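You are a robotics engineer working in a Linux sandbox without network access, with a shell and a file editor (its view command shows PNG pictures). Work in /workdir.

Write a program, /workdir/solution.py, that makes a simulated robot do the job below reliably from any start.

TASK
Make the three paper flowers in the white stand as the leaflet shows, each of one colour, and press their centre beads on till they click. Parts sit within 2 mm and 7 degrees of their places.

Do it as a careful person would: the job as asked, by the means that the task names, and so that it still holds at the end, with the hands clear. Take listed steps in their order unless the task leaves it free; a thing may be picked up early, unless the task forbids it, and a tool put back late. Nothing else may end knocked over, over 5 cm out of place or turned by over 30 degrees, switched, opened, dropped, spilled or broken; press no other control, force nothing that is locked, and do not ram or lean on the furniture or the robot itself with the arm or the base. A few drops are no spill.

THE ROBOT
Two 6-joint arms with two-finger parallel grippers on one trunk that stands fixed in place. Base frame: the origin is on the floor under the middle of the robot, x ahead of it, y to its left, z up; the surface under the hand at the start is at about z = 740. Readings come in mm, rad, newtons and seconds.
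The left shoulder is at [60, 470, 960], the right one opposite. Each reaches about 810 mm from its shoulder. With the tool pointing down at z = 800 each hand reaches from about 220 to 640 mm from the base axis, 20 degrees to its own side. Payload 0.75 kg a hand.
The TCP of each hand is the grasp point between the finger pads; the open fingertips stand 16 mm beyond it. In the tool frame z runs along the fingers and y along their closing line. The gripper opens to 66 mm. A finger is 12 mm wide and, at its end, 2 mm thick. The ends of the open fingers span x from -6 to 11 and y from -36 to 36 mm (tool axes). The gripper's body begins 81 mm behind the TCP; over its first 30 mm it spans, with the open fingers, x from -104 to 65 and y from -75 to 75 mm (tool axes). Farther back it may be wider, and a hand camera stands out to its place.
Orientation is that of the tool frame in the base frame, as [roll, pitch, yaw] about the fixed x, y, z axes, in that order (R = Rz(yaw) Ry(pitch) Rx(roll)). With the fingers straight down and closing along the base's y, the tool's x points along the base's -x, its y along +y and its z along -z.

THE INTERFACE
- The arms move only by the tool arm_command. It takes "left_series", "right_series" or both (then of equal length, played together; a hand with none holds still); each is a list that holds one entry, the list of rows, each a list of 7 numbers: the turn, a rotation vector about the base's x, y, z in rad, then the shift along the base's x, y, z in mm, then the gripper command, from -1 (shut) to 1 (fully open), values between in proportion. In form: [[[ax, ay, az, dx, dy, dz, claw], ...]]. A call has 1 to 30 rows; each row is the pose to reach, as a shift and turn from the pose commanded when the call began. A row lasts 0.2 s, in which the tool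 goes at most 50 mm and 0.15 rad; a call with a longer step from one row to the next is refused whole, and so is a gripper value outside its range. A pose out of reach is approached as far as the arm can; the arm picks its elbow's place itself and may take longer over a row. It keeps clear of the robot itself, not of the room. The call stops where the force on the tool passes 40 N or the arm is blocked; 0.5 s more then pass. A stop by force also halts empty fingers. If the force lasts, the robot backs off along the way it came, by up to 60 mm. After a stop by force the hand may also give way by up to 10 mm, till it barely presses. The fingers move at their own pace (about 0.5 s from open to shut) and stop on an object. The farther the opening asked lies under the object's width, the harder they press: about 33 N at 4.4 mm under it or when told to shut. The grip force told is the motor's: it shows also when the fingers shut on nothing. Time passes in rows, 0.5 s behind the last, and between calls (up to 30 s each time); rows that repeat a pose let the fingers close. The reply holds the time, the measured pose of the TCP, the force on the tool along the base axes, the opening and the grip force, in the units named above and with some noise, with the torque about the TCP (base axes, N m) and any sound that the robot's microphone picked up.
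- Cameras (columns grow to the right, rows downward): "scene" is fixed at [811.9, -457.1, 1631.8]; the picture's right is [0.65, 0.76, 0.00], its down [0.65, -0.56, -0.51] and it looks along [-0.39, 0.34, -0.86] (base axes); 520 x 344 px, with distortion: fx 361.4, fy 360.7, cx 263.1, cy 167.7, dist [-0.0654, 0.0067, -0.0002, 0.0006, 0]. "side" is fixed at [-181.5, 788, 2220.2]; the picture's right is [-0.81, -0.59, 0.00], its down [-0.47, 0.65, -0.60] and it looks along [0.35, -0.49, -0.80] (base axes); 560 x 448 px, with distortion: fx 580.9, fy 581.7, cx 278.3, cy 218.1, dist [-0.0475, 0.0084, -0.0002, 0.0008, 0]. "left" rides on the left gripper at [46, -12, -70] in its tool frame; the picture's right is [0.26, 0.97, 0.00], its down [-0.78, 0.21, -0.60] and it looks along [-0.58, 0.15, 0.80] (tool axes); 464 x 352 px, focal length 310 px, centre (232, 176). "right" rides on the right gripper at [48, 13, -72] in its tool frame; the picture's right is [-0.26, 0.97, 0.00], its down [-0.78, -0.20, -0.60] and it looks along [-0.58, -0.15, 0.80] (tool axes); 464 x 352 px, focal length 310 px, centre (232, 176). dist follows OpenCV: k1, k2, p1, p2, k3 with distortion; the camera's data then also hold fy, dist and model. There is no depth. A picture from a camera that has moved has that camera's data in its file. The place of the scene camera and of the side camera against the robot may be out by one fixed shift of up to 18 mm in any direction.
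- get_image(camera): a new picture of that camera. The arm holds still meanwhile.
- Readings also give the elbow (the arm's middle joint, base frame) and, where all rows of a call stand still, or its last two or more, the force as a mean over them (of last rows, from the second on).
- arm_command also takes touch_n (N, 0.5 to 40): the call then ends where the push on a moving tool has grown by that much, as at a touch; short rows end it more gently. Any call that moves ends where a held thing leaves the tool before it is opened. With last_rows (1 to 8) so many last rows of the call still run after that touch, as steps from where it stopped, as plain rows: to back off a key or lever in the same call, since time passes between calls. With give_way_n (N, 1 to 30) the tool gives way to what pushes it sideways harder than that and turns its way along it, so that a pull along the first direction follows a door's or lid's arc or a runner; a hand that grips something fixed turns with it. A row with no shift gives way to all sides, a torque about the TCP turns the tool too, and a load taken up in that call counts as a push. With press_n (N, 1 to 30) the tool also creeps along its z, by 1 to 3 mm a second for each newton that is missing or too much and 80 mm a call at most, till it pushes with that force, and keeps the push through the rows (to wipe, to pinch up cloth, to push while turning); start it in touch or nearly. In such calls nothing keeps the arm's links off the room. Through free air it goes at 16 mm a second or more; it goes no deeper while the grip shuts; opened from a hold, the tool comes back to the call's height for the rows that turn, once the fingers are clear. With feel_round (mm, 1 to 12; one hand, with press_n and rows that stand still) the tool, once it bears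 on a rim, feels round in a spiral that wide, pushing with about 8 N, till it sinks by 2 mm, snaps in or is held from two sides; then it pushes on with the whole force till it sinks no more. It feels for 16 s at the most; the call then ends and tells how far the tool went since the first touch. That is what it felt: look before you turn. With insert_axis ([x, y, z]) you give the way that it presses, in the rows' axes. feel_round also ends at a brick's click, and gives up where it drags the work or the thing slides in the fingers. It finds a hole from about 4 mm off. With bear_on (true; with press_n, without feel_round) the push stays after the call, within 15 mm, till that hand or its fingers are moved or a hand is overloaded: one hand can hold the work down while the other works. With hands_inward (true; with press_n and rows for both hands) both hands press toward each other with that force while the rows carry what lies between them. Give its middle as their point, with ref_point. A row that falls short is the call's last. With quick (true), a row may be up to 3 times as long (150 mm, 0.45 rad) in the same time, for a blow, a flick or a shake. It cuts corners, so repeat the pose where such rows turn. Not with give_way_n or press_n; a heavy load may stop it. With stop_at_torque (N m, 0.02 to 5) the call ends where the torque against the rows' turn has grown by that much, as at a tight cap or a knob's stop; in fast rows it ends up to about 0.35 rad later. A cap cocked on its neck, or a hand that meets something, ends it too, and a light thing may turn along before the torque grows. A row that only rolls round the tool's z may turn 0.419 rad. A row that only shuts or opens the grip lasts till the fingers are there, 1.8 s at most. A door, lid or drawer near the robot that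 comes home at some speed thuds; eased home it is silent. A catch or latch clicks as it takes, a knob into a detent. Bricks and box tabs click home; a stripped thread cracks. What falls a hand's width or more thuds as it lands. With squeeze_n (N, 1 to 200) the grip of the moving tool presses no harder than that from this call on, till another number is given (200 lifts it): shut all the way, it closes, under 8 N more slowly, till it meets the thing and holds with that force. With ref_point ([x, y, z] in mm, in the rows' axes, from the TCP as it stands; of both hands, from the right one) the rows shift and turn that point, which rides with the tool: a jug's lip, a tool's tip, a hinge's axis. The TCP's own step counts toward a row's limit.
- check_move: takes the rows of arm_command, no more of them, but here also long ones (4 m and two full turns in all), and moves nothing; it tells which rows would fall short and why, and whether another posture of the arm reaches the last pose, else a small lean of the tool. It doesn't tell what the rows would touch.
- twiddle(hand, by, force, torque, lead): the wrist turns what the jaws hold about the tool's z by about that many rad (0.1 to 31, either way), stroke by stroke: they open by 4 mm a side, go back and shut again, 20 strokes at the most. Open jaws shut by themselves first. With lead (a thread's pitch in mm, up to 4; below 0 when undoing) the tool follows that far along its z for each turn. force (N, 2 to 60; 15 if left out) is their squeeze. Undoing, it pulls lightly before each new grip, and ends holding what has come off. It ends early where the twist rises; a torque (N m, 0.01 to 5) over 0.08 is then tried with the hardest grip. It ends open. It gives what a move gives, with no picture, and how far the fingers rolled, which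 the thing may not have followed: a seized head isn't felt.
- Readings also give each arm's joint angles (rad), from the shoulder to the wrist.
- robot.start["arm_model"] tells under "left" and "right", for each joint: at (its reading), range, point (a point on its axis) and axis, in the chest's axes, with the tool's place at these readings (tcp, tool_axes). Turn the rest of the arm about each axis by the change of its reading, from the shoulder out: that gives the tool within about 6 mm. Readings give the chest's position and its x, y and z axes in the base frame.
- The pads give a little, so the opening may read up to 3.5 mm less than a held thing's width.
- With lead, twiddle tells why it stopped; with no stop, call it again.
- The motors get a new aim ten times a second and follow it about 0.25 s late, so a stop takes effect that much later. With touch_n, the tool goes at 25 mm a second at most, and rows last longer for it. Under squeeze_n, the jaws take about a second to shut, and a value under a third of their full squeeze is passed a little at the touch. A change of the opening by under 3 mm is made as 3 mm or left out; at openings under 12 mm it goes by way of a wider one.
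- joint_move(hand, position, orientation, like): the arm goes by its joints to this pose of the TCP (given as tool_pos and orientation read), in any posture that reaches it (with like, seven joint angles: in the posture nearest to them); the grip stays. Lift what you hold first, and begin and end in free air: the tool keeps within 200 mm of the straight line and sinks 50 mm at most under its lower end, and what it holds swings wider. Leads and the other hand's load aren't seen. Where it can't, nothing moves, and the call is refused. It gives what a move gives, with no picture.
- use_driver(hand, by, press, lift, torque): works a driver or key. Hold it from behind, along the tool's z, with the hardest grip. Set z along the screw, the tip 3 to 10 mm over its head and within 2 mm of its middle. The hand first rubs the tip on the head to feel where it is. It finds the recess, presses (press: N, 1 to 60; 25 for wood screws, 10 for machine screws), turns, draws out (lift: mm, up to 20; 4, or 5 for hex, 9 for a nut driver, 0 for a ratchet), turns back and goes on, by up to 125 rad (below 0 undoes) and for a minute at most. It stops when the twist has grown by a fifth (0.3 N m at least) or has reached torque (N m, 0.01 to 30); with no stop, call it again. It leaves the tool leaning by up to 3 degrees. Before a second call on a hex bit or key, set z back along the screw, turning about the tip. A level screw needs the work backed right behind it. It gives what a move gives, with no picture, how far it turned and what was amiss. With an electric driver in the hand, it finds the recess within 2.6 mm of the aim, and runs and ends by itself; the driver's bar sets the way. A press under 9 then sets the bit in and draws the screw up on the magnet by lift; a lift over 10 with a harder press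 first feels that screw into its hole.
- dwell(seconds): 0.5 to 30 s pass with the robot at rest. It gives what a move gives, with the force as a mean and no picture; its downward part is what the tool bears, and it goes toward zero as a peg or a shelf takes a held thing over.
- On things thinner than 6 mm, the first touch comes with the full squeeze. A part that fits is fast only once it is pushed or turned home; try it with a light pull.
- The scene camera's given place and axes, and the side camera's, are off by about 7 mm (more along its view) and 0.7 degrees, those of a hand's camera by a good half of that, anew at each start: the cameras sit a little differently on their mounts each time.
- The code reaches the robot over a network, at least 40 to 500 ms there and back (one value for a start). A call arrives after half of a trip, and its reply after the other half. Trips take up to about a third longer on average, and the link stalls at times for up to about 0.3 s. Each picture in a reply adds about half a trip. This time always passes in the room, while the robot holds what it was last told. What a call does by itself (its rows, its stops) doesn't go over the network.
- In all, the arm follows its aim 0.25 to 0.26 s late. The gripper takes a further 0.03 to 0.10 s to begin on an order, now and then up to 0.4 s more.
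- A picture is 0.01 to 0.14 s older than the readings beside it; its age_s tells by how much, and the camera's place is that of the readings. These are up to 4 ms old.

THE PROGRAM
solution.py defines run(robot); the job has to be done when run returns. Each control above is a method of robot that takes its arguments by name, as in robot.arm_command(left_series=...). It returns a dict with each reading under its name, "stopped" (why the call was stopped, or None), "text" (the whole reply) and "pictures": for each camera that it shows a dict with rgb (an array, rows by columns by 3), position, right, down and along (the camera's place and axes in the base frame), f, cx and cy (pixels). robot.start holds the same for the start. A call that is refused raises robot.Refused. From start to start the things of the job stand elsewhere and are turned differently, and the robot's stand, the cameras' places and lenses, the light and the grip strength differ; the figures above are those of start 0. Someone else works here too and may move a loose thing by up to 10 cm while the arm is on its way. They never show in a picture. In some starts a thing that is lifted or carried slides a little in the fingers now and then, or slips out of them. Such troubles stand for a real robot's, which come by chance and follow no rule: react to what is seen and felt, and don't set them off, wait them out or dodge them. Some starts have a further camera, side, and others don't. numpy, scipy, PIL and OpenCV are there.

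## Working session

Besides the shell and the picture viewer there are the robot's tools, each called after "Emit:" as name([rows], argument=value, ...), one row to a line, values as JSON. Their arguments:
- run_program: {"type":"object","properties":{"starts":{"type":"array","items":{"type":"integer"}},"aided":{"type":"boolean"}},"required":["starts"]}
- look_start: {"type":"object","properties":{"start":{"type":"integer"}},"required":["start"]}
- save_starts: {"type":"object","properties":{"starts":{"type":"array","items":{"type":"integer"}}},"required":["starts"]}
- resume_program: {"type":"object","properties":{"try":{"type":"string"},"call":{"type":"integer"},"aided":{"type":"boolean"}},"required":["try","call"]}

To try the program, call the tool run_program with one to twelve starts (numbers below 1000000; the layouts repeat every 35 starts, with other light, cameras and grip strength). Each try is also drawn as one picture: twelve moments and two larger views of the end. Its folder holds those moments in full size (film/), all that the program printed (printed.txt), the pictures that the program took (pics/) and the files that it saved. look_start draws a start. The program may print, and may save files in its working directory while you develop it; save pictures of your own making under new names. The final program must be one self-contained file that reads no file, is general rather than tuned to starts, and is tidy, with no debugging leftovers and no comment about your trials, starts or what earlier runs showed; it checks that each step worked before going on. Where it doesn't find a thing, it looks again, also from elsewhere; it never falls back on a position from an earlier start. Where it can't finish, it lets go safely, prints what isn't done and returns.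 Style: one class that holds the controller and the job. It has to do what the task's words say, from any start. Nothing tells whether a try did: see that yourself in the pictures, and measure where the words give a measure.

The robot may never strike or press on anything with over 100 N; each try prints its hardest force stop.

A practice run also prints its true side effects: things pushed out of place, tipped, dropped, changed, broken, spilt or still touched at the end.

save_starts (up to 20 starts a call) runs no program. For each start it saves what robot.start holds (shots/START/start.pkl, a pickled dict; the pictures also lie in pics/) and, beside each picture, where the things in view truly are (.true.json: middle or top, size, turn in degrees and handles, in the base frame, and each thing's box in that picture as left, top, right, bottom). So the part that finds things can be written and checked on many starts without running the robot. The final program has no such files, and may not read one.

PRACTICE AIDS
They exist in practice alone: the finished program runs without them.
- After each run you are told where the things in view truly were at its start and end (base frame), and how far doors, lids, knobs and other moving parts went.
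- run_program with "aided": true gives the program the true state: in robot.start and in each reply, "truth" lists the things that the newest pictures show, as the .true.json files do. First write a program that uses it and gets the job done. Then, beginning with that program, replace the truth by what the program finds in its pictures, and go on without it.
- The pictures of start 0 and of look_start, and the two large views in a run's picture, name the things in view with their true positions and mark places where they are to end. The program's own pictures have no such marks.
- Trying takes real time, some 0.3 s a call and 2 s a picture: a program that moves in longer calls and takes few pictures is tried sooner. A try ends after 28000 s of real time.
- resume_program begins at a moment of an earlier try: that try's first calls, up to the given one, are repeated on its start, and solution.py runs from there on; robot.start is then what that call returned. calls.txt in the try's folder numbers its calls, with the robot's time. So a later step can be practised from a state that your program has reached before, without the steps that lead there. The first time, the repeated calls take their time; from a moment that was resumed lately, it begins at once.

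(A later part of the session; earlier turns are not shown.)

```bash
cd /workdir; cat src/j_job.py; cat dev/e17.py; cat dev/full.py
```

```text
    # ------------------------------------------------------------ the steps

    def lay_card(self, side, _):
        """Drops the card into the stand's recess, which two of its holes tell the place of."""
        hover = shifted(self.tool_for(side, "card", None), self.stand.pose[:3, 3] + 18 * UP)
        holes = {}
        for x in (-PITCH, PITCH, 0.0):
            hole = self.sight(side, hover, find_hole, apply(self.stand.pose, [x, 0, -RECESS]), 8) if len(holes) < 2 else None
            if hole is not None:
                holes[x] = hole
        if len(holes) < 2:
            raise RuntimeError("there is no view past the card")
        low, high = sorted(holes)
        along = holes[high] - holes[low]
        if abs(length(along) - (high - low)) > 2.5:
            self.stand.sure = False
            raise RuntimeError("the stand's holes don't agree")
        middle = (holes[low] + holes[high] - (low + high) * unit(along)) / 2
        self.move_stand(frame(middle + RECESS * UP, rotation(2, heading(along))))
        self.travel(side, shifted(self.tool_for(side, "card", None), self.stand.pose[:3, 3] + 18 * UP))
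        self.fit_load(self.look(side))
        tool = shifted(self.tool_for(side, "card", None), self.release_pose("card", None)[:3, 3])
        self.lower(side, tool, (5, 0), -1)
        self.let_go(side, self.seat("card", None), 6)
        self.rise(side, 20)

    def settle_card(self, *_):
        """Looks at the card in the stand, and draws each of its ends into the recess if it lies on the rim."""
        ends = box_corners((-87, 87), [0], [RECESS])
        for play in (0.42, 0.65, 0.85, 1.1, 1.1, 2.0):
            for shot in self.views_of(apply(self.stand.pose, box_corners(np.linspace(-105, 105, 9), (-34, 34), [0])), 230):
                rim = find_rim(shot, self.stand.pose)
                if rim is not None:
                    break
            else:
                self.stand.sure = False
                raise RuntimeError("the stand isn't where it was")
            seat = shifted(rim, -RECESS * UP)
            card, miss = fit(SHAPES["card"], ["green"], seat, [shot], (5, 0.01, 1e-4, 0.05), (4, 2, 0, 0))
            self.move_stand(frame(on_level(shot, project(shot, rim[:3, 3]), STAND_Z), rim[:3, :3]))
            offsets = apply(invert(seat) @ card, ends) - ends
            print('card seat', offsets.round(1).tolist(), round(float(miss), 3), 'rim z', rim[2, 3].round(1))  # DEBUG
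            if miss > FAIR_MISS["card"] or length(offsets).max() > 14:
                return False
            if max((np.abs(offsets) - [0.35, 0, 0]).max(), 0.7 * np.ptp(offsets[:, 1])) < play:
                return True
            worst = np.argmax(length(offsets))
            shift = -self.stand.pose[:3, :3] @ offsets[worst]
            self.nudge(apply(self.seat("card", None), ends[worst] + offsets[worst] + UP), shift + 0.4 * unit(shift))
        return False

    def plant(self, side, flower):
        """Stands a stem in its hole, while the other hand watches its foot."""
        hole, tool = self.line_up(side, flower, find_card_hole, apply(self.stand.pose, [flower.x, 0, -RECESS]), 5, 16)
        self.travel(side, shifted(tool, 16 * UP))
        foot, tried, watched = self.arms[side].held.pose[:3, 3], [], False
        for guess in (0, 3, -3, 6, -6):
            for _ in range(2):
                posted = watched or (len(tried) < 4 and self.post_watcher(side, hole, tried))
                self.fit_load(self.look(side))
                watched = posted and self.watch_stem(side, hole)
                if watched or not posted:
                    break
            tool = self.upright_at(side, hole + (0 if watched else guess) * unit(np.cross(tool[:3, 1], UP)))
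            left = self.lower(side, tool, (9, 5.5, 1, -4.5), RECESS)
            if left > 1.8:
                self.jiggle(side)
                left = self.lower(side, tool, [-4.5], RECESS)
            if self.went_in(side, left) and self.went_in(side, self.lower(side, tool, (-9, -ENTRY), RECESS)):
                self.let_go(side, self.seat("stem", flower))
                self.rise(side, 65)
                return
            print('peck missed')  # DEBUG
            self.glide(side, shifted(tool, 16 * UP), foot, 5.0, force=np.zeros(3))
        raise RuntimeError("the stem missed its hole")

    def find_tip(self, shot, flower):
        """Notes how a flower's stem leans; returns whether the picture shows the tip of its pin."""
        top = find_pin(shot, self.pin_top(flower), 9)
        if top is not None:
            flower.lean = flower.lean + top - self.pin_top(flower)
        print('lean', flower.colour, None if top is None else flower.lean.round(1))  # DEBUG
        return top is not None

    def check_stem(self, _, flower):
        """Whether a stem's pin is seen over its hole."""
        flower.lean = np.zeros(3)
        return any(self.find_tip(shot, flower) for shot in self.close_views(self.pin_top(flower)))

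    def check_under(self, side, flower):
        """Makes sure, by the last picture past the held part, that the part under it still lies as it should."""
        under = self.laid_under(self.arms[side].held.part.kind, flower)
        if under.kind != "stem":
            seat, shot = self.on_pin(under.kind, flower), self.past_load(self.arms[side].shot)
            pose, plainness = find_spin(shot, under.kind, seat)
            turned = plainness > 0.45 and abs(turn_between(seat, pose)[2]) > 1.4 * ASKEW
            if turned or not has_colour(shot, under.kind, under.colour, pose):
                under.sure = False
                raise RuntimeError(f"the {NAMES[under.kind]} doesn't lie as it did")

    def depth_for(self, side, flower, tool):
        """How far the held part is led down its pin from a pose at the tip; the fingertips stay out of the cup under it."""
        held = self.arms[side].held
        under = self.laid_under(held.part.kind, flower).kind
        depth = self.pin_top(flower)[2] - self.release_pose(held.part.kind, flower)[2, 3]
        if under in CUPS:
            rim = self.seat(under, flower)[2, 3] + SHAPES[under].height
            depth = min(depth, apply(tool, finger_ends(0))[:, 2].min() - rim + 0.5)
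        print('depth', round(depth, 1))  # DEBUG
        if depth < 2:
            held.tries = TRIES_PER_GRASP
            raise RuntimeError(f"the {NAMES[held.part.kind]} sits badly in the fingers")
        return max(depth, 4.5)

    def over_pin(self, side, tool, top):
        """Feels the held part onto a pin's top, from a pose of the tool with its foot there; returns both, corrected.

        The pin shows through the hub of a cup or collar. A bead hides it, and is tried a little to either side instead.
        """
        held = self.arms[side].held
        aside = 1.3 * rotation(2, heading(tool[:3, 0]) + np.pi / 2 * (held.tries - 1))[:, 0]
        self.travel(side, shifted(tool, 13 * UP))
        self.lower(side, tool, [7], 0)
        for step in (0, 1, -2):
            if held.part.kind == "bead":
                top = top + step * aside
                tool = shifted(tool, step * aside)
            self.lower(side, tool, [4], 0)
            if held.part.kind != "bead":
                shot = self.look(side)
                if step:
                    self.fit_load(shot)
                top = find_pin_under(shot, shot.tool @ held.pose, SHAPES[held.part.kind].hub, top)
                tool = shifted(tool, top - apply(tool, held.pose[:3, 3]))
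            free = self.lower(side, tool, (2, 0, -2), 0) < 1.7
            if free:
                break
        if held.part.kind == "bead" and not free:
            raise RuntimeError("the bead doesn't find the pin")
        if not self.went_in(side, self.lower(side, tool, [-4.5], 0)):
            held.tries += TRIES_PER_GRASP * (held.part.kind == "bead")
            raise RuntimeError(f"the {NAMES[held.part.kind]} missed the pin")
        return tool, top

    def check_threaded(self, side, flower):
        """Makes sure that the pin's top is seen in or over the held part's hub, and that the part hasn't turned in the fingers."""
        held, shot = self.arms[side].held, self.look(side)
        pose = shot.tool @ held.pose
        seen, plainness = find_spin(shot, held.part.kind, pose)
        if plainness > 0.45 and length(turn_between(pose, seen)) > 0.8 * ASKEW:
            held.pose = invert(shot.tool) @ seen
            raise RuntimeError(f"the {NAMES[held.part.kind]} has turned in the fingers")
        if find_pin(shot, apply(pose, apply(invert(pose), self.pin_top(flower)) * UP), 4) is None:
            raise RuntimeError(f"the {NAMES[held.part.kind]} isn't on the pin")

    @staticmethod
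    def right_up(flower):
        """Notes that a leaning pin is being brought back near its place; returns the shift that does so."""
        shift = -flower.lean * max(1 - 1.5 / max(length(flower.lean), 1e-6), 0)
        flower.lean = flower.lean + shift
        return shift

    def thread(self, side, flower):
        """Threads a collar, a cup or a bead onto a flower's pin."""
        kind, upright = self.arms[side].held.part.kind, self.pin_top(flower) - flower.lean
        height = max(self.pin_top(each)[2] for each in self.flowers) - upright[2] + 10
        top, tool = self.line_up(side, flower, find_pin, self.pin_top(flower), 8, height)
        flower.lean = top - upright
        self.check_under(side, flower)
        if kind == "bead":
            self.bead = self.arms[side].held.part
        depth = self.depth_for(side, flower, tool)
        tool, top = self.over_pin(side, tool, top)
        flower.lean = top - upright
        shift = self.right_up(flower)
        if depth > 6 or length(shift) > 0.7:
            self.lower(side, shifted(tool, shift), np.linspace(-4.5, -depth, int(depth / 7) + 2)[1:], 0)
        if kind != "bead":
            self.check_threaded(side, flower)
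        self.leave_on_pin(side, flower)

    def leave_on_pin(self, side, flower):
        """Lets go of a part on its pin, and backs out of the cups under it, freeing any that the fingers are wedged in."""
        arm, kind = self.arms[side], self.arms[side].held.part.kind
        gape = min(GRASPS[kind].width + PLAY[kind], OPEN)
        self.let_go(side, self.on_pin(kind, flower), PLAY[kind])
        for _ in range(3):
            if arm.opening < gape - 1.1:
                self.rise(side, 3.5)
                self.open_to(side, arm.opening - 3)
                self.open_to(side, gape)
        self.rise(side, 7, 3.5)
        self.rise(side, self.pin_top(flower)[2] + 26 - apply(self.tool_pose(side), FINGERTIPS)[2])
        if kind == "bead":
            self.open_to(side, 45)

    def check_petals(self, part, flower):
        """Whether a cup or collar is seen uppermost on its pin. One that lies askew is turned, and has to be checked again."""
        for shot in self.close_views(self.pin_top(flower)):
            pose = find_petals(shot, part.kind, part.colour, self.on_pin(part.kind, flower)) if self.find_tip(shot, flower) else None
            if pose is not None:
                break
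        else:
            return False
        goal = frame(pose[:3, 3], self.seat(part.kind, flower)[:3, :3])
        if abs(turn_between(pose, goal)[2]) > ASKEW:
            self.twist(part, pose, goal)
            raise RuntimeError(f"the {NAMES[part.kind]} lay askew")
        return True

    def straddle(self, bead):
        """Lets the dome of a bead at a pose nest lightly between two fingertips; returns the hand and the dome's middle in its frame.

        Where the tool has to lean, it leans along the closing line, so that the push can still go straight down.
        """
        axes, tilts = all_round(0, 10, 20, 29, 38)
        axes, tilts = (axes[:, None] @ rotation(2, [np.pi / 2, -np.pi / 2])).reshape(-1, 3, 3), np.repeat(tilts, 2)
        shape, gaps = SHAPES["bead"], STRADDLE + 6 * tilts
        middles = FINGERTIPS * [1, 1, 0] + np.outer(TIP + np.sqrt(shape.radius ** 2 - gaps ** 2 / 4), UP)
        tools = frame(apply(bead, shape.waist * UP) + 2 * axes[..., 2] * [1, 1, 0], axes) @ frame(-middles)
        side, best = self.easiest([tools], 7 * tilts, gaps.max(), self.obstacles_round(bead))
        self.set_opening(side, 45)
        self.travel(side, shifted(tools[best], 22 * UP))
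        seen, miss = fit(shape, ["brown"], bead, [self.look(side)], (3, 1e-3, 1e-4, 1e-4), (3, 1.5, 0, 0))
        print('straddle', side, _p(tools[best]), (seen - bead)[:3, 3].round(1), 'miss %.2f' % miss, gaps[best].round(1))  # DEBUG
        if miss > FAIR_MISS["bead"] + 0.25 * (length((seen - bead)[:3, 3]) < 2):
            raise RuntimeError("the bead isn't where it was")
        tool, middle = shifted(tools[best], (seen - bead)[:3, 3]), middles[best]
        self.set_opening(side, gaps[best])
        self.send(side, [self.arms[side].aim] * 2, squeeze_n=200)
        self.steer(side, shifted(tool, 9 * UP), middle, (1.2, 2.0), 2)
        self.steer(side, shifted(tool, 3.5 * UP), middle, (0.7, 1.3))
        self.glide(side, shifted(tool, -1.5 * UP), middle, 2.0, force=-0.4 * NUDGE * UP)
        print('touch', (apply(self.tool_pose(side), middle) - apply(tool, middle)).round(1), self.arms[side].opening)  # DEBUG
        return side, middle

    def press(self, side, point):
        """Bears down on the bead with a point of the tool, harder and harder till it clicks, and eases off.

        The commands lead the soft joints by what they give under each force.
        """
        arm = self.arms[side]
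        start, aims, spot, trim = arm.aim, [arm.aim], apply(self.tool_pose(side), point), np.zeros(3)
        for force in range(3, 31, 3):
            drift = apply(self.tool_pose(side), point) - spot
            print('press', force - 3, self.bead.clicked, drift.round(1), arm.opening, self.reply[side + '_ft_force'])  # DEBUG
            if self.bead.clicked or drift[2] < -8 or length(drift[:2]) > 6:
                break
            trim = np.r_[trim[:2] - 0.7 * drift[:2], np.clip(drift[2], -4, 0) - 1]
            aims.append(forward(side, inverse(side, shifted(start, trim)) + give_under(side, arm.joints, point, -force * UP)))
            self.send(side, aims[-1:] * 2)
        self.send(side, aims[::-1])
        print('eased', (apply(self.tool_pose(side), point) - spot).round(1))  # DEBUG

    def fasten(self, part, flower, pose):
        """Sets a flower upright by its bead, which is at a pose, and presses that home unless it has clicked."""
        self.bead = part
        side, point = self.straddle(pose)
        if length(flower.lean) > 2:
            self.glide(side, shifted(self.tool_pose(side), -flower.lean), point, 2.0, force=-NUDGE * UP)
            flower.lean = np.zeros(3)
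        if not part.clicked:
            self.press(side, point)
        self.glide(side, shifted(self.tool_pose(side), 5 * UP), point, 2.0, force=np.zeros(3))
        self.set_opening(side, 45)
        self.rise(side, 22)
        if not part.clicked:
            raise RuntimeError("the bead hasn't clicked")

    def check_bead(self, part, flower):
        """Whether a bead is seen on its flower; None if it had to be pressed home or its flower had to be set straight."""
        seat = shifted(self.on_pin("bead", flower), UNCLICKED * (not part.clicked) * UP)
        for shot in self.close_views(self.pin_top(flower)):
            pose, miss = fit(SHAPES["bead"], ["brown"], seat, [shot], (5, 1e-3, 1e-4, 1e-4), (8, 4, 2, 0, 0))
            print('bead', flower.colour, (pose - seat)[:3, 3].round(1), 'miss %.2f' % miss, part.clicked)  # DEBUG
            if miss < FAIR_MISS["bead"]:
                flower.lean = (pose - self.seat("bead", flower))[:3, 3] * [1, 1, 0]
                bloom = find_bloom(shot, flower.colour, self.on_pin("large", flower))
                if bloom is not None and length((bloom - pose)[:2, 3]) < 5:
                    break
        else:
            return False
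        if part.clicked and length(flower.lean) > ASLANT:
            self.locate_stand()
            flower.lean = (pose - self.seat("bead", flower))[:3, 3] * [1, 1, 0]
        if part.clicked and length(flower.lean) < ASLANT:
            return True
        self.fasten(part, flower, pose)
        return None

    def confirm(self, part, flower):
        """Makes sure that a part is in its place; if it isn't, the part under it is in doubt too."""
        check = {"card": self.settle_card, "stem": self.check_stem, "bead": self.check_bead}.get(part.kind, self.check_petals)
        verdict = check(part, flower)
        part.sure = bool(verdict)
        if verdict or verdict is None:
            return
        if flower and self.locate_stand():
            raise RuntimeError("the stand has moved")
        if flower and part.kind != "stem":
            self.laid_under(part.kind, flower).sure = False
        part.last, part.pose, part.placed, part.clicked = part.pose[:3, 3] * [1, 1, 0] + STAND_Z * UP, None, None, False
        raise RuntimeError(f"the {NAMES[part.kind]} isn't in its place")

    def advance(self, kind, flower):
        """Does the next thing toward putting one part in its place."""
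        side = next((side for side, arm in self.arms.items() if arm.held), None)
        parts = [part for part in self.parts if part.kind == kind and not part.placed
                 and (kind not in CUPS or part.colour == flower.colour)]
        if kind == "stem" and self.stem_in(flower):
            self.stem_in(flower).placed = flower
        laid = self.laid(kind, flower)
        shaded = [part for part in self.resting_parts() if part.shaded and part.misses < 3 and kind == "stem"]
        if not self.stand.sure:
            self.locate_stand()
        elif side:
            self.deliver(side, flower, not laid and any(part is self.arms[side].held.part for part in parts))
        elif laid:
            self.confirm(laid, flower)
        elif shaded:
            self.fetch(shaded[0], flower, due=False)
        else:
            known = [part for part in parts if part.pose is not None]
            lost = [part for part in parts if part.pose is None and part.last is not None]
            self.fetch(self.choose(known, flower) if known and not lost else (lost + parts)[0], flower, due=True)

    def fetch(self, part, flower, due):
        """Does the next thing toward getting a loose part into a hand, to go to its place if it is due there, else aside."""
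        if not part.sure:
            self.locate(part)
        elif not part.pried and self.jamming_peg(part) is not None:
            self.pry(part, self.jamming_peg(part))
        elif part.misses >= 3:
            self.shove(part)
        else:
            part.misses += 1
            self.pick(part, self.plan(part, flower, due))

    def deliver(self, side, flower, due):
        """Puts the held part in its place if it is due there and held fit for that; else puts it down."""
        held = self.arms[side].held
        held.tries, held.bound = held.tries + 1, None
        if held.detours or held.tries > TRIES_PER_GRASP or not due:
            self.put_down(side, flower)
            return
        held.bound = Record(seat=self.seat(held.part.kind, flower), holder=flower or self.stand)
        try:
            {"card": self.lay_card, "stem": self.plant}.get(held.part.kind, self.thread)(side, flower)
        finally:
            if not self.arms[side].held:
                held.part.placed = flower or self.stand

    def attempt(self, action, *arguments):
        """Runs an action, after getting over the last mishap; returns whether it went without one."""
        try:
            if self.troubled:
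                self.back_off()
                self.troubled = False
            action(*arguments)
        except (RuntimeError, self.robot.Refused) as trouble:
            print(f"Trouble: {trouble}.")
            self.troubled = True
        return not self.troubled

    def open_steps(self):
        parts = [self.laid(step.kind, step.flower) for step in self.steps]
        return [step for step, part in zip(self.steps, parts) if not (part and part.sure)]

    def follow_leaflet(self):
        """Always works on the first step that is still open. A flower that can't be finished is left as it is."""
        while True:
            stuck = [step.flower for step in self.open_steps() if step.patience <= 0]
            step = next((step for step in self.open_steps() if all(flower and flower is not step.flower for flower in stuck)), None)
            if step is None:
                return
            step.patience -= 0.2 if self.attempt(self.advance, step.kind, step.flower) else 1

    def withdraw(self):
        """Puts down what a hand still holds and takes both hands away."""
        for side, arm in self.arms.items():
            if arm.held:
                self.put_down(side, self.flowers[-1])
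            if not arm.parked:
                self.park(side)

    def work(self):
        """Makes the flowers, and looks each of them over once more at the end."""
        if self.stand.sure or any(self.attempt(self.survey) for _ in range(3)):
            self.follow_leaflet()
            for part in self.parts:
                part.sure &= part.kind != "bead"
            self.follow_leaflet()
        any(self.attempt(self.withdraw) for _ in range(4))
        for step in self.open_steps():
            print(f"Not done: the {NAMES[step.kind]}" + (f" of the {step.flower.colour} flower." if step.flower else "."))
        if not self.open_steps():
            print("The three flowers are made.")

def run(robot):
    F=Florist(_Rec(robot))
    def truth(kind,pose):
        T=[t for t in F.robot.log[-1][2].get('truth',[]) if kind in t['name']]
        T=sorted(T,key=lambda t:length(np.array(t['centre'][:2])-pose[:2,3]))[:1]
        return [(t['centre'],t['yaw'],t['tilt']) for t in T]
    def jam():
        for p in F.resting_parts():
            if F.jamming_peg(p) is not None:
                print('A jam',p.kind,p.colour,_p(p.pose))
                F.pry(p,F.jamming_peg(p)); F.look(F.side()); print('A pried',truth(p.kind,p.pose))
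                fl=next(f for f in F.flowers if f.colour==p.colour)
                F.locate(p); print('located',_p(p.pose)); plan=F.plan(p,fl,True); F.pick(p,plan); print('A picked',truth(p.kind,p.pose))
                F.rise(plan.side,50); F.fit_load(F.look(plan.side)); print('A high',truth(p.kind,p.pose)); F.put_down(plan.side,fl)
    def tw(kind,deg):
        P=[p for p in F.resting_parts() if p.kind==kind and length(F.fixtures[:,:3]-p.pose[:3,3]).min()<6]
        if not P: return
        p=P[0]; F.locate(p); t0=truth(kind,p.pose); pose=p.pose
        F.twist(p,pose,pose@frame(axes=rotation(2,np.radians(deg)))); F.open_to(F.side(),60); F.look(F.side())
        print('A twist',kind,deg,t0,truth(kind,pose))
    F.side=lambda:next(s for s in SIDES if not F.arms[s].parked)
    def work():
        F.attempt(F.survey); F.attempt(jam)
        k=int(robot.start['left_tool_pos'][0]*10)
        F.attempt(tw,'small',(20,-12,-25)[k%3]); F.attempt(tw,'middle',(-20,10,26)[k%3])
        del F.side,F.work
    F.work=work
    _work(F)
def run(robot):
    _work(Florist(_Rec(robot)))
```

```bash
cd /workdir; for d in runs/034_*; do echo == $d; grep -hE "^(twist|A twist|blocked|pry|A pried|A picked|A high|Trouble)" $d/printed.txt | cut -c1-190; done
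```

```text
== runs/034_start113
Trouble: the left arm stopped (stopped in row 9 (left hand): the held thing left the tool; the commanded pose 
A twist small 20 [([399.0, 253.0, 754.0], -46.0, 0)] [([397.0, 254.0, 754.0], -40.0, 0)]
A twist middle -20 [([573.0, 250.0, 754.0], -53.0, 0)] [([560.0, 247.0, 786.0], -73.0, 5)]
== runs/034_start116
A picked [([335.0, 217.0, 785.0], -76.0, 13)]
A high [([335.0, 219.0, 832.0], -76.0, 32)]
A twist small -25 [([341.0, 298.0, 754.0], -45.0, 0)] [([342.0, 298.0, 754.0], -57.0, 0)]
A twist middle 26 [([516.0, 293.0, 754.0], -52.0, 0)] [([518.0, 290.0, 754.0], -26.0, 0)]
== runs/034_start148
A picked [([386.0, 172.0, 789.0], -102.0, 9)]
A high [([385.0, 172.0, 838.0], -103.0, 8)]
A twist small 20 [([402.0, 250.0, 754.0], -45.0, 0)] [([400.0, 253.0, 754.0], -46.0, 0)]
A twist middle -20 [([576.0, 251.0, 754.0], -52.0, 0)] [([580.0, 253.0, 754.0], -62.0, 0)]
== runs/034_start151
A picked [([336.0, 218.0, 784.0], -77.0, 14)]
A high [([336.0, 220.0, 831.0], -77.0, 32)]
A twist small -12 [([344.0, 296.0, 754.0], -45.0, 0)] [([340.0, 292.0, 754.0], -55.0, 0)]
A twist middle 10 [([516.0, 294.0, 754.0], -51.0, 0)] [([519.0, 292.0, 754.0], -39.0, 0)]
== runs/034_start78
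A picked [([384.0, 168.0, 791.0], -107.0, 9)]
A high [([382.0, 170.0, 840.0], -107.0, 9)]
A twist small -12 [([402.0, 250.0, 754.0], -45.0, 0)] [([402.0, 252.0, 754.0], -50.0, 0)]
A twist middle 10 [([578.0, 251.0, 754.0], -51.0, 0)] [([578.0, 251.0, 754.0], -59.0, 0)]
== runs/034_start81
A picked [([334.0, 218.0, 784.0], -77.0, 9)]
A high [([334.0, 218.0, 834.0], -77.0, 19)]
A twist small -12 [([348.0, 302.0, 754.0], -46.0, 0)] [([346.0, 299.0, 754.0], -53.0, 0)]
A twist middle 10 [([522.0, 299.0, 754.0], -51.0, 0)] [([516.0, 300.0, 754.0], -41.0, 0)]
```

```bash
cd /workdir; cat src/f_move.py src/h_plan.py
```

```text
    # ------------------------------------------------------------ moving

    def take_readings(self, reply):
        self.reply = reply
        if self.bead and "snap" in reply["text"]:
            self.bead.clicked = True
        for side, arm in self.arms.items():
            arm.joints, arm.opening = read_joints(reply, side), reply[side + "_grip_width"]

    def send(self, side, aims, **options):
        """Plays commanded poses, one a row."""
        arm = self.arms[side]
        arm.parked, aims = False, in_rows(arm.aim, aims)
        for first in range(0, len(aims), 21):
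            batch = aims[first:first + 21]
            rows = [[*map(float, turn_between(arm.aim, aim)), *map(float, aim[:3, 3] - arm.aim[:3, 3]), arm.grip]
                    for aim in batch]
            self.take_readings(self.robot.arm_command(**{side + "_series": [rows]}, **options))
            arm.aim = batch[-1]
            if self.reply["stopped"] or "out of reach" in self.reply["text"]:
                self.guess_aim(side)
                raise RuntimeError(f"the {side} arm stopped ({self.reply['stopped'] or 'out of reach'})")

    def guess_aim(self, side):
        """Reckons from the readings what the arm has been told, where that is no longer known."""
        arm = self.arms[side]
        arm.aim, arm.synced = forward(side, arm.joints - self.band(side, arm.joints).mean(0)), False

    def jump(self, side, aim):
        """Goes through free air to a commanded pose, which makes the arm's aim known exactly."""
        self.take_readings(self.robot.joint_move(
            hand=side, position=aim[:3, 3].tolist(), like=joint_readings(side, inverse(side, aim)),
            orientation=Rotation.from_matrix(aim[:3, :3]).as_euler("xyz").tolist()))
        self.arms[side].aim, self.arms[side].synced = aim, True

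    def set_opening(self, side, opening):
        """Sets the opening that the next rows ask for."""
        self.arms[side].grip = float(np.clip(2 * opening / OPEN - 1, -1, 1))

    def band(self, side, joints):
        """The least and the most by which each joint at rest leads its command."""
        arm, (sag, friction) = self.arms[side], joint_loads(side, joints)
        return sag + arm.bias + np.outer([-1, 1], friction * arm.roughness)

    def follow(self, side, path):
        """Moves along a finely sampled path of joint readings, with the commands leading by the friction."""
        arm = self.arms[side]
        bands = np.linspace(self.band(side, path[0]), self.band(side, path[-1]), len(path) - 1)
        lead, commands = path[0] - inverse(side, arm.aim), []
        for before, joints, band in zip(path, path[1:], bands):
            lead = np.clip(lead - 4 * (joints - before), *band)
            commands.append(joints - lead)
        aims, rows = forward(side, np.array(commands)), [arm.aim]
        for k, aim in enumerate(aims[1:]):
            left = length(aims[-1, :3, 3] - aim[:3, 3])
            if (length(aim[:3, 3] - rows[-1][:3, 3]) > min(46, 10 + 0.8 * left)
                    or length(turn_between(rows[-1], aim)) > 0.145):
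                rows.append(aims[k])
        self.send(side, rows[1:] + [aims[-1]] * 2)

    def path_through(self, side, poses):
        """Joint readings from the present ones through true poses, finely sampled."""
        knots = [self.arms[side].joints, *(self.joints_for(side, pose) for pose in poses)]
        pieces = [np.linspace(a, b, int(np.abs((b - a) * [1, 1, 1, .5, .5, .4]).sum() / 0.006) + 2)[1:]
                  for a, b in zip(knots, knots[1:])]
        return np.concatenate([knots[:1], *pieces])

    def travel(self, side, pose, alone=True):
        """Takes the tool to a pose by the lowest way that has room, arriving from above."""
        arm, other = self.arms[side], OTHER[side]
        if alone and not self.arms[other].parked:
            self.park(other)
        if not arm.synced:
            self.jump(side, arm.aim)
        start, best = self.tool_pose(side), None
        obstacles = np.r_[self.obstacles(), arm_balls(other, self.arms[other].joints)]
        opening = max(arm.opening, (arm.grip + 1) * OPEN / 2)
        enough = min(22, self.room(side, np.array([start, pose]), opening, obstacles).min() - 2)
        for height in (0, 830, 880, 930, 980, 1030):
            rise = np.arange(start[2, 3] + 25, height + 25, 25) - start[2, 3]
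            fall = np.arange(pose[2, 3] + 12, max(height + 25, pose[2, 3] + 13), 25)[::-1] - pose[2, 3]
            knots = [shifted(start, up * UP) for up in rise] + [shifted(pose, up * UP) for up in fall]
            path = self.path_through(side, [within_reach(side, knot) for knot in knots] + [pose])
            poses = self.tool_pose(side, path[::5])
            away = np.minimum(*(length((poses - end)[:, :3].reshape(-1, 12) * np.tile([80, 80, 80, 1], 3))
                                for end in (start, pose)))
            spare = (self.room(side, poses, opening, obstacles) - np.minimum(enough + 0.15 * away, 25)).min()
            if best is None or spare > best[0]:
                best = spare, path
            if spare >= 0:
                break
        print('travel', side, height, round(float(best[0]), 1), len(best[1])) if height or best[0] < 0 else None  # DEBUG
        self.follow(side, best[1])
        lead = arm.joints - inverse(side, arm.aim)
        if np.abs(lead - np.clip(lead, *self.band(side, arm.joints)))[:3].max() > 0.016:
            print('implausible lead', side, (1000 * lead).round(), (1000 * self.band(side, arm.joints)).round())  # DEBUG
            self.guess_aim(side)
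            self.jump(side, arm.aim)

    def park(self, side):
        """Takes a hand out of the other's way."""
        arm = self.arms[side]
        rest = frame([290, 450 * MIRROR[side], 1080], leaning(np.pi, 0))
        if self.overview:
            self.travel(side, rest @ frame(axes=rotation(2, np.clip(arm.joints[5], -2.4, 2.4))), alone=False)
        else:
            self.jump(side, rest)
        arm.parked = True

    def best_aim(self, side, joints, aim, goal, point, seconds, force):
        """The next command that most surely brings a point of the tool to its place in the goal pose.

        Small turns only unsettle the wrist, so the command keeps its orientation if that is nearly right.
        """
        wanted = self.joints_for(side, goal)
        band, step = self.band(side, wanted) - give_under(side, wanted, point, force), wanted - joints
        fresh = forward(side, wanted - band.mean(0) + np.clip(step / 0.004, -1, 1) * (band[1] - band[0]) / 2)
        if length(turn_between(aim, fresh)) < (0.02 if length(step) > 0.04 else 0.05):
            fresh = frame(fresh[:3, 3], aim[:3, :3])
        weights = np.array([1, 1, 0.3])
        levers = weights @ jacobian(side, wanted)[:3] ** 2
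        draws = np.random.default_rng(0).normal(size=(600, 3))
        draws[0] = 0
        for spread in (3.0, 1.0, 0.3):
            tries = shifted(fresh, draws * spread * [1, 1, 1.5])
            rests, variances = after_friction(joints, inverse(side, tries), band, seconds)
            misses = apply(self.tool_pose(side, rests), point) - apply(goal, point)
            best = np.argmin(misses ** 2 @ weights + variances @ levers)
            fresh = tries[best]
        return fresh, rests[best]

    def glide(self, side, goal, point=FINGERTIPS, pace=8.0, rest=1, force=None):
        """Moves straight to a near pose, so many mm a row, and rests there for some rows.

        In free air it learns from the outcome. In touch it is given the force that the point is to exert.
        """
        arm = self.arms[side]
        start, before = self.tool_pose(side), arm.joints
        swing = turn_between(start, goal)
        way = apply(goal, point) - apply(start, point)
        count = int(max(length(way) / pace, length(swing) / 0.08)) + 1
        joints, aims = before, [arm.aim]
        arm.bias *= 0.9 if force is None else 1.0
        for k in range(1, count + 1):
            axes = turn(swing * k / count) @ start[:3, :3]
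            pose = frame(apply(start, point) + way * k / count - axes @ point, axes)
            aim, joints = self.best_aim(side, joints, aims[-1], pose, point, 1.0 + 0.2 * rest if k == count else 0.2,
                                        np.zeros(3) if force is None else force)
            aims.append(aim)
        self.send(side, aims[1:] + aims[-1:] * rest)
        if force is not None:
            return
        surprise, step = np.clip(arm.joints - joints, -0.008, 0.008), arm.joints - before
        arm.bias += 0.26 * surprise
        dragged = -np.sign(step) * (np.abs(step) > 0.003) * surprise / joint_loads(side, joints)[1]
        arm.roughness = np.clip(arm.roughness + 0.04 * dragged, 0.7, 1.4)

    def steer(self, side, goal, point=FINGERTIPS, within=(1.0, 1.0), tries=4, pace=8.0):
        """Glides, and corrects, till the tool's point is within so many mm of its place, sideways and in height.

        It doesn't push on where something is in the way. Returns the miss that is left.
        """
        for k in range(tries + 1):
            miss = apply(self.tool_pose(side), point) - apply(goal, point)
            if k == tries or (k and length(miss) > 7) or (length(miss[:2]) < within[0] and abs(miss[2]) < within[1]):
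                return miss
            self.glide(side, goal, point, pace, rest=14 if length(miss) < 2 else 1)

    def rise(self, side, height, pace=7.0):
        self.glide(side, within_reach(side, shifted(self.tool_pose(side), height * UP), 602), pace=pace)

    def resting_parts(self, but=None):
        """The parts, save one, that have a known place and aren't in a hand."""
        skipped = [but, *(arm.held.part for arm in self.arms.values() if arm.held)]
        return [part for part in self.parts if part.pose is not None and not any(part is other for other in skipped)]

    def obstacles(self, but=None):
        """All that is known to stand on the table, as balls: x, y, z, radius."""
        things = [thing for thing in [self.stand, *self.resting_parts(but)] if thing.pose is not None]
        return np.concatenate([self.fixtures, *(as_balls(thing.kind, thing.pose) for thing in things)])

    def room(self, side, poses, opening, obstacles, load=True):
        """For each pose, the least gap from the hand and its load to the obstacles, the boards and the robot's body."""
        held = self.arms[side].held if load else None
        corners = apply(poses, hand_corners(opening))
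        gaps = [(corners[..., 2] - (BOARD_Z if load else np.minimum(self.floor_under(corners, 40), BOARD_Z))).min(-1)]
        gaps.append(body_gap(side, forward(side, self.joints_for(side, poses)), opening))
        if load:
            gaps.append(apply(poses, FINGERTIPS)[:, 2] - BOARD_Z - 4)
        wrists = apply(poses, [0, 0, -90])
        pairs = np.nonzero(cdist(wrists, obstacles[:, :3]) < 200 + obstacles[:, 3])
        local = np.einsum("nij,ni->nj", poses[pairs[0], :3, :3], obstacles[pairs[1], :3] - poses[pairs[0], :3, 3])
        near = hand_gap(local, opening)
        if held:
            shape = SHAPES[held.part.kind]
            inside = apply(invert(held.pose), local)
            beyond = np.maximum(np.abs(inside - shape.centre) - np.ptp(shape.points, axis=0) / 2, 0)
            near = np.minimum(near, length(beyond))
            gaps.append(apply(poses @ held.pose, shape.balls[:, :3])[..., 2].min(-1) - BOARD_Z - 4)
        gaps = np.min(gaps, 0)
        np.minimum.at(gaps, pairs[0], near - obstacles[pairs[1], 3])
        return gaps

    def look(self, side):
        """A picture from the hand's camera, with the camera's true place."""
        arm, picture = self.arms[side], self.robot.get_image(camera=side)["pictures"][side]
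        shot = Record(side=side, image=(picture["rgb"] / arm.white).astype(np.float32), joints=arm.joints,
                      opening=arm.opening, focal=picture["f"], centre=np.array([picture["cx"], picture["cy"]]) - 0.5,
                      tool=self.tool_pose(side), masks={})
        shot.pose = shot.tool @ arm.model.mount
        shot.clear = self.past_fingers(shot)
        arm.shot = shot
        return shot

    def look_round(self, side, offset):
        """Takes one hand's pictures of the whole table, from its usual places shifted by an offset."""
        shots = []
        self.set_opening(side, OPEN)
        for *place, azimuth, tilt in OVERVIEW[side]:
            azimuth = np.radians(azimuth) + heading(place - SHOULDER[side])
            self.travel(side, within_reach(side, frame(place + offset, leaning(azimuth, np.radians(tilt)))))
            shots.append(self.look(side))
        return shots

    def new_offset(self):
        """A shift that makes each round of pictures differ from those before it."""
        self.rounds += 1
        return apply(frame(axes=rotation(2, 2.4 * self.rounds)), [22.0, 0.0, 0.0]) * (self.rounds > 1)

    # ------------------------------------------------------------ choosing grasps

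    def pose_costs(self, side, poses, opening, obstacles, headroom, slack=0.0, least=0.0, keep=None):
        """How poor tool poses are, for the arm and for the room round the hand; infinite for those that won't do.

        Slack (0 to 1) widens the joints' ranges, and least is the gap that the hand needs. With keep, only so many poses
        along the last axis are considered: those that suit the arm best.
        """
        costs = sum(strain(self.joints_for(side, shifted(poses, up * UP)), slack) for up in (0, headroom))
        ends = apply(poses, finger_ends(opening))
        if keep:
            costs[costs > np.sort(costs, -1)[..., :keep].max(-1, keepdims=True)] = np.inf
        able = np.isfinite(costs)
        if able.any():
            gaps = np.minimum(*(self.room(side, shifted(poses[able], up * UP), opening, obstacles, load=False)
                                for up in (0, 20)))
            clear = (ends[able][..., 2] - self.floor_under(ends[able])).min(-1) > 0.5 - 1.5 * slack
            costs[able] += np.where(clear & (gaps > least), 2 * np.exp(np.minimum(max(least, 0) - gaps, 9) / 4), np.inf)
        return costs

    def easiest(self, stages, costs, opening, obstacles):
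        """The hand, and which of some choices with their costs, to go through stages that each have a pose for each choice."""
        totals = []
        for side, arm in self.arms.items():
            joints = self.joints_for(side, stages[0])
            totals.append(sum(self.pose_costs(side, poses, opening, obstacles, 30, 0.5) for poses in stages) + costs
                          + 0.1 * length(joints - arm.joints) + 0.5 * np.abs(joints[:, 3]) + 1.5 * arm.parked)
        if np.min(totals) == np.inf:
            raise RuntimeError("neither hand gets to the spot")
        hand, best = np.unravel_index(np.argmin(totals), np.shape(totals))
        return SIDES[hand], best

    def obstacles_round(self, pose):
        """The obstacles save the flower that a pose lies on."""
        obstacles = self.obstacles()
        return obstacles[length(obstacles[:, :2] - pose[:2, 3]) > SHAPES["large"].radius + 4]

    def take_costs(self, part, pose, slack=0.0, keep=None, later=False):
        """The costs of picking a part up from a pose, now or later when the flowers stand, by hand, grasp and turn."""
        table, obstacles = GRASPS[part.kind], self.obstacles(but=part)
        if later:
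            obstacles = np.concatenate([obstacles, *(as_balls(kind, self.seat(kind, flower)) for kind, flower in product(STACK, self.flowers))])
        usable = table.fallen == has_fallen(part.kind, pose)
        tools = pose @ table.symmetry @ table.poses[usable, None]
        costs = np.full((len(SIDES), len(usable), len(table.symmetry)), np.inf)
        for k, side in enumerate(SIDES):
            costs[k, usable] = self.pose_costs(side, tools, span(part.kind, pose, slack)[1], obstacles, 40, slack, -3 * slack, keep)
        if part.kind in ROUND:
            costs[:, usable] += np.where(np.abs(tools[..., 2, 1]) < 0.1, 0, np.inf)
        return costs + table.costs[:, None]

    def give_costs(self, side, part, grasps, goal, leans=None, slack=0.0, keep=None):
        """Tool poses that bring a part to a goal, and their costs, by grasp and then by turn and lean.

        A part that will right itself may be let go leaning about the fingers' closing line.
        """
        shape, table, leans = SHAPES[part.kind], GRASPS[part.kind], leans or {0: 0.0}
        leant = grasps[:, None] @ frame(axes=rotation(1, np.radians(list(leans))))
        tools = (goal @ table.symmetry[:, None] @ leant[:, None]).reshape(len(grasps), -1, 4, 4)
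        carried = tools @ invert(grasps)[:, None]
        shifts = apply(goal, shape.centre) - apply(carried, shape.centre)
        shifts[..., 2] = lowest(shape, goal) - (carried[..., 2, :] @ np.c_[shape.hull, np.ones(len(shape.hull))].T).min(-1)
        tools, opening, obstacles = shifted(tools, shifts), min(table.width + 6, OPEN), self.obstacles(but=part)
        ends = apply(tools, finger_ends(opening))
        lowest_corner = (tools[..., 2, :] @ np.c_[hand_corners(0), np.ones(40)].T).min(-1)
        lifts = np.maximum((self.floor_under(ends) + 1 - ends[..., 2]).max(-1), np.maximum(BOARD_Z + 3 - lowest_corner, 0))
        tools = shifted(tools, lifts[..., None] * UP)
        if part.kind == "bead":
            obstacles = obstacles[length(obstacles[:, :2] - goal[:2, 3]) > SHAPES["small"].radius + 3]
        costs = self.pose_costs(side, tools, opening, obstacles, 35, slack, -2.5 * slack, keep)
        if part.kind == "stem" and goal[2, 2] > 0.9:
            costs[~looks_down(tools)] = np.inf
        return tools, costs + lifts / 2 + np.tile(list(leans.values()), len(table.symmetry))

    def goal_costs(self, part, goal, leans=None, keep=None):
        """The cost of bringing a part to a goal, by hand and grasp."""
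        return np.array([self.give_costs(side, part, GRASPS[part.kind].poses, goal, leans, keep=keep)[1].min(1) for side in SIDES])

    def final_costs(self, part, flower):
        """The cost of putting a part in its place, by hand and grasp.

        The camera has to see that place from above, and a bead goes on only if it was taken upright.
        """
        table, costs = GRASPS[part.kind], self.goal_costs(part, self.release_pose(part.kind, flower))
        return np.where(looks_down(table.poses) & ~(table.fallen & (part.kind != "stem")), costs, np.inf)

    def rests(self, part, lying):
        """Poses at which a part can be put down on the bare table, within reach of both hands or close to one.

        A stem stands only in a free hole, and the card can also lie across the stand.
        """
        shape = SHAPES[part.kind]
        if part.kind == "stem" and not lying:
            return [self.seat("stem", flower) for flower in self.flowers if not self.stem_in(flower, but=part)]
        cells = GRID[::6, ::6].reshape(-1, 2)
        obstacles = self.obstacles(but=part)
        gaps = np.min([on_grid(self.plain, cells), (cdist(cells, obstacles[:, :2]) - obstacles[:, 3]).min(1),
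                       cells[:, 1] - WALL_Y - 130], 0)
        cells, gaps = cells[gaps > shape.radius + 10], gaps[gaps > shape.radius + 10]
        reaches = np.array([length(cells - SHOULDER[side][:2]) for side in SIDES])
        cramped = 3 * np.maximum(shape.radius + 45 - gaps, 0)
        places = []
        for merit, count in ((reaches.max(0), 3 if lying else 8), *((np.abs(reach - 400), 2 if lying else 4) for reach in reaches)):
            costs = merit + cramped
            for _ in range(min(count, len(cells))):
                places.append(cells[np.argmin(costs)])
                costs = costs + 1000 * (length(cells - places[-1]) < 35)
        if lying:
            turns = [side_axes(part.kind, angle) for angle in np.arange(12) * np.pi / 6]
        else:
            turns = rotation(2, {"card": np.arange(8) * np.pi / 8, "bead": [0]}.get(part.kind, [0, SIXTH / 2]))
        poses = [resting(shape, place, axes, self.floor_under(np.r_[place, 0])) for place in places for axes in turns]
        bodies = [as_balls(part.kind, pose) for pose in poses]
        free = [pose for pose, body in zip(poses, bodies) if (on_grid(self.plain, body) > body[:, 3] + 4).all()
                and self.floor_under(body[:, :3], 14).max() == self.floor_under(body[:, :3], -10).min()
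                and (cdist(body[::3, :2], obstacles[:, :2]) - obstacles[:, 3]).min() > 10]
        return free + [self.stand.pose @ frame([x, 0, 0], rotation(2, angle)) for x in (-50, 0, 50)
                       for angle in np.radians(np.arange(40, 141, 20)) if part.kind == "card"]

    def detours(self, part, flower, lying):
        """Rests for a part, what it costs to go on from each, and what it costs to go on by them from each grasp."""
        rests = self.rests(part, False) + (self.rests(part, True) if lying else [])
        if not rests:
            return Record(rests=[], onward=[], costs=np.full((len(SIDES), len(GRASPS[part.kind].poses)), np.inf))
        takes = np.array([self.take_costs(part, rest, keep=3, later=part.shaded).min(2) for rest in rests])
        gives = np.array([self.goal_costs(part, *release_at(part, rest), keep=3) for rest in rests])
        costs = final = self.final_costs(part, flower)
        for _ in range(3):
            onward = (takes + np.minimum(final, costs)).min((1, 2)) + RELAY
            costs = (gives + onward[:, None, None]).min(0)
        return Record(rests=rests, onward=onward, costs=costs)

    def plan(self, part, flower, due):
        """The hand and grasp with which to take a part to its place if it is due there, or first to a rest."""
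        table, roomy = GRASPS[part.kind], self.take_costs(part, part.pose)
        takes = np.minimum(roomy, self.take_costs(part, part.pose, slack=1.0) + SQUEEZE_IN)
        final = costs = self.final_costs(part, flower) + (0 if due else np.inf)
        detours = None
        for lying in (False, True)[:1 + (part.kind in ROUND and has_fallen(part.kind, part.pose))]:
            if takes.min() < np.inf and (takes.min(2) + costs).min() > RELAY * (1 + 2 * lying):
                detours = self.detours(part, flower, lying)
                costs = np.minimum(final, detours.costs)
        totals = takes + costs[..., None]
        if totals.min() == np.inf:
            part.sure, part.misses = False, part.misses + 2
            raise RuntimeError(f"no grasp is found for a {part.colour} {NAMES[part.kind]}")
        hand, grasp, turned = np.unravel_index(np.argmin(totals), totals.shape)
        print('plan', part.kind, SIDES[hand], 'cost %.1f' % totals.min(), 'take %.1f' % takes[hand, grasp, turned], 'grasp', grasp, 'relay' if final[hand, grasp] > costs[hand, grasp] else 'direct')  # DEBUG
        return Record(side=SIDES[hand], grasp=table.symmetry[turned] @ table.poses[grasp],
                      slack=roomy[hand, grasp, turned] > takes[hand, grasp, turned],
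                      detours=detours if final[hand, grasp] > costs[hand, grasp] else None)

    def choose(self, parts, flower):
        """Of some like parts, the one to use for a flower, minding the flowers that still need one."""
        if len(parts) == 1:
            return parts[0]
        flowers = [flower] + [other for other in self.flowers if other is not flower and not self.laid(parts[0].kind, other)]
        takes = [self.take_costs(part, part.pose).min(2) for part in parts]
        finals = [self.final_costs(parts[0], each) for each in flowers[:len(parts)]]
        costs = [[min((take + final).min(), 2 * RELAY + min(take.min(), 50)) for take in takes] for final in finals]
        return parts[linear_sum_assignment(costs * np.linspace(1.2, 1, len(parts))[:, None])[1][0]]

    def seat(self, kind, flower):
        """Where a part belongs."""
        if kind == "card":
            return shifted(self.stand.pose, -RECESS * UP)
        height, spin, _ = STACK[kind]
        return self.stand.pose @ frame([flower.x, 0, height - flower.depth], rotation(2, spin))

    def release_pose(self, kind, flower):
        """Where a part is let go, to drop into its place."""
        if kind == "stem":
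            return shifted(self.seat(kind, flower), (flower.depth - RECESS - ENTRY) * UP)
        return shifted(self.seat(kind, flower), (RECESS + 5.0 if kind == "card" else STACK[kind][2]) * UP)

    def on_pin(self, kind, flower):
        """Where a part lies on a flower's stem as that leans."""
        return shifted(self.seat(kind, flower), flower.lean * STACK[kind][0] / STEM)

    def laid(self, kind, flower):
        """The part that has been put in a place, or None."""
        return next((part for part in self.parts if part.kind == kind and part.placed is (flower or self.stand)), None)

    def laid_under(self, kind, flower):
        """The part that a flower's part of some kind rests on."""
        kinds = list(STACK)
        return self.laid(kinds[kinds.index(kind) - 1], flower)

    def stem_in(self, flower, but=None):
        """The stem, save one, that stands in a flower's hole, or None."""
        return next((part for part in self.resting_parts(but) if part.kind == "stem" and part.pose[2, 2] > 0.9
                     and length(part.pose[:3, 3] - self.seat("stem", flower)[:3, 3]) < 12), None)

    def pin_top(self, flower):
        return apply(self.seat("stem", flower), STEM * UP) + flower.lean
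```

```bash
cd /workdir; for d in runs/034_*; do echo == $d; grep -hE "(twist|blocked|pry|A pried)" $d/trace.txt | cut -c1-170; done
```

```text
== runs/034_start113
   pic 20 call 48 left pry
pry 0 [368.6, 169.7, 779.5] tilt 0.0 az 0 yaw 165.0 [-0.1 -1.  -3.4] [-1.7, 2.3, 3.8]
pry 2 [368.6, 169.7, 779.5] tilt 0.0 az 0 yaw 165.0 [-0.4 -1.3 -4.2] [2.3, -3.4, 4.9]
A pried [([387.0, 172.0, 755.0], -104.0, 5)]
   pic 28 call 80 left twist
twist small left [413.0, 249.6, 771.7] tilt 30.0 az -166 yaw -165.6 [ 1.1  0.4 -0.4] 26.5
A twist small 20 [([399.0, 253.0, 754.0], -46.0, 0)] [([397.0, 254.0, 754.0], -40.0, 0)]
   pic 32 call 99 left twist
twist middle left [574.4, 250.6, 773.9] tilt 20.0 az -53 yaw -53.0 [ 0.6 -0.5  0.2] 39.1
A twist middle -20 [([573.0, 250.0, 754.0], -53.0, 0)] [([560.0, 247.0, 786.0], -73.0, 5)]
== runs/034_start116
   pic 20 call 49 left pry
pry 0 [308.3, 209.5, 779.5] tilt 0.0 az 0 yaw -165.0 [ 0.9  0.1 -4. ] [-3.0, 4.1, 4.2]
A pried [([337.0, 215.0, 755.0], -77.0, 3)]
   pic 29 call 81 left twist
twist small left [341.4, 291.4, 771.7] tilt 30.0 az 135 yaw 134.6 [-0.2  0.4  0.2] 26.5
A twist small -25 [([341.0, 298.0, 754.0], -45.0, 0)] [([342.0, 298.0, 754.0], -57.0, 0)]
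   pic 33 call 102 left twist
twist middle left [517.8, 294.1, 773.9] tilt 20.0 az -173 yaw -172.5 [-0.1  0.6 -0.9] 39.0
A twist middle 26 [([516.0, 293.0, 754.0], -52.0, 0)] [([518.0, 290.0, 754.0], -26.0, 0)]
== runs/034_start148
   pic 20 call 48 left pry
pry 0 [368.5, 169.6, 779.5] tilt 0.0 az 0 yaw 165.0 [-0.6 -1.1 -2.6] [-3.6, 2.9, 7.1]
pry 2 [368.5, 169.6, 779.5] tilt 0.0 az 0 yaw 165.0 [-0.9 -1.5 -3.3] [-6.7, 2.8, 8.5]
pry 4 [368.5, 169.6, 779.5] tilt 0.0 az 0 yaw 165.0 [-1.1 -1.5 -4.3] [2.6, -3.0, 5.3]
A pried [([386.0, 171.0, 756.0], -103.0, 9)]
   pic 29 call 81 left twist
twist small left [415.7, 246.9, 771.7] tilt 30.0 az -165 yaw -164.7 [ 0.8 -0.2 -0.1] 27.0
A twist small 20 [([402.0, 250.0, 754.0], -45.0, 0)] [([400.0, 253.0, 754.0], -46.0, 0)]
   pic 33 call 101 left twist
twist middle left [578.3, 250.8, 773.9] tilt 20.0 az -51 yaw -51.0 [ 0.6  0.9 -0.7] 38.9
A twist middle -20 [([576.0, 251.0, 754.0], -52.0, 0)] [([580.0, 253.0, 754.0], -62.0, 0)]
== runs/034_start151
   pic 20 call 48 left pry
pry 0 [308.7, 208.1, 779.5] tilt 0.0 az 0 yaw -165.0 [ 1.8 -2.2 -3.4] [-0.6, 0.0, 5.7]
pry 2 [308.7, 208.1, 779.5] tilt 0.0 az 0 yaw -165.0 [-0.7  0.4 -3.3] [-1.9, 2.8, 0.8]
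pry 4 [308.7, 208.1, 779.5] tilt 0.0 az 0 yaw -165.0 [-0.5  0.2 -3.3] [-2.4, 1.2, 1.0]
pry 7 [308.7, 208.1, 779.5] tilt 0.0 az 0 yaw -165.0 [-0.  -0.4 -4. ] [2.8, -3.8, 4.5]
A pried [([337.0, 215.0, 755.0], -77.0, 3)]
   pic 29 call 86 left twist
twist small left [346.0, 288.5, 771.7] tilt 30.0 az 135 yaw 135.0 [-0.4  0.2 -0.3] 27.2
A twist small -12 [([344.0, 296.0, 754.0], -45.0, 0)] [([340.0, 292.0, 754.0], -55.0, 0)]
   pic 33 call 103 left twist
blocked 39.0 34.0
twist middle left [514.2, 300.9, 772.7] tilt 30.0 az -111 yaw -111.4 [-0.3  0.6 -0.3] 34.0
A twist middle 10 [([516.0, 294.0, 754.0], -51.0, 0)] [([519.0, 292.0, 754.0], -39.0, 0)]
== runs/034_start78
   pic 20 call 48 left pry
pry 0 [368.4, 167.5, 779.5] tilt 0.0 az 0 yaw 165.0 [-0.6  0.1 -2.8] [-2.3, 0.3, 5.4]
pry 2 [368.4, 167.5, 779.5] tilt 0.0 az 0 yaw 165.0 [-0.7 -0.2 -3.2] [-0.8, 1.0, 7.7]
pry 4 [368.4, 167.5, 779.5] tilt 0.0 az 0 yaw 165.0 [-1.  -0.6 -3.8] [-1.2, 1.6, 8.0]
pry 7 [368.4, 167.5, 779.5] tilt 0.0 az 0 yaw 165.0 [ -3.1   0.6 -10. ] [-1.8, 1.5, 1.5]
A pried [([385.0, 170.0, 756.0], -105.0, 11)]
   pic 29 call 84 left twist
twist small left [416.6, 245.9, 771.7] tilt 30.0 az -165 yaw -165.1 [-0.7  0.3 -0.5] 26.7
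A twist small -12 [([402.0, 250.0, 754.0], -45.0, 0)] [([402.0, 252.0, 754.0], -50.0, 0)]
   pic 33 call 102 left twist
twist middle left [576.8, 242.4, 773.9] tilt 20.0 az 9 yaw 9.0 [0.3 0.3 0.8] 39.1
A twist middle 10 [([578.0, 251.0, 754.0], -51.0, 0)] [([578.0, 251.0, 754.0], -59.0, 0)]
== runs/034_start81
   pic 20 call 48 left pry
pry 0 [308.4, 209.5, 779.5] tilt 0.0 az 0 yaw -165.0 [ 2.5 -2.3 -3.4] [-2.6, 2.1, 2.8]
pry 2 [308.4, 209.5, 779.5] tilt 0.0 az 0 yaw -165.0 [ 1.6 -2.2 -3.4] [4.6, -3.9, 0.8]
pry 4 [308.4, 209.5, 779.5] tilt 0.0 az 0 yaw -165.0 [ 1.5 -1.5 -4.1] [3.5, -4.7, 2.9]
A pried [([337.0, 215.0, 755.0], -77.0, 4)]
   pic 29 call 81 left twist
twist small left [348.6, 294.0, 771.7] tilt 30.0 az 134 yaw 134.1 [0.9 0.1 0.3] 25.5
A twist small -12 [([348.0, 302.0, 754.0], -46.0, 0)] [([346.0, 299.0, 754.0], -53.0, 0)]
   pic 33 call 97 left twist
twist middle left [520.3, 307.6, 772.7] tilt 30.0 az -112 yaw -112.0 [-0.9 -0.7  1.3] 39.0
A twist middle 10 [([522.0, 299.0, 754.0], -51.0, 0)] [([516.0, 300.0, 754.0], -41.0, 0)]
```

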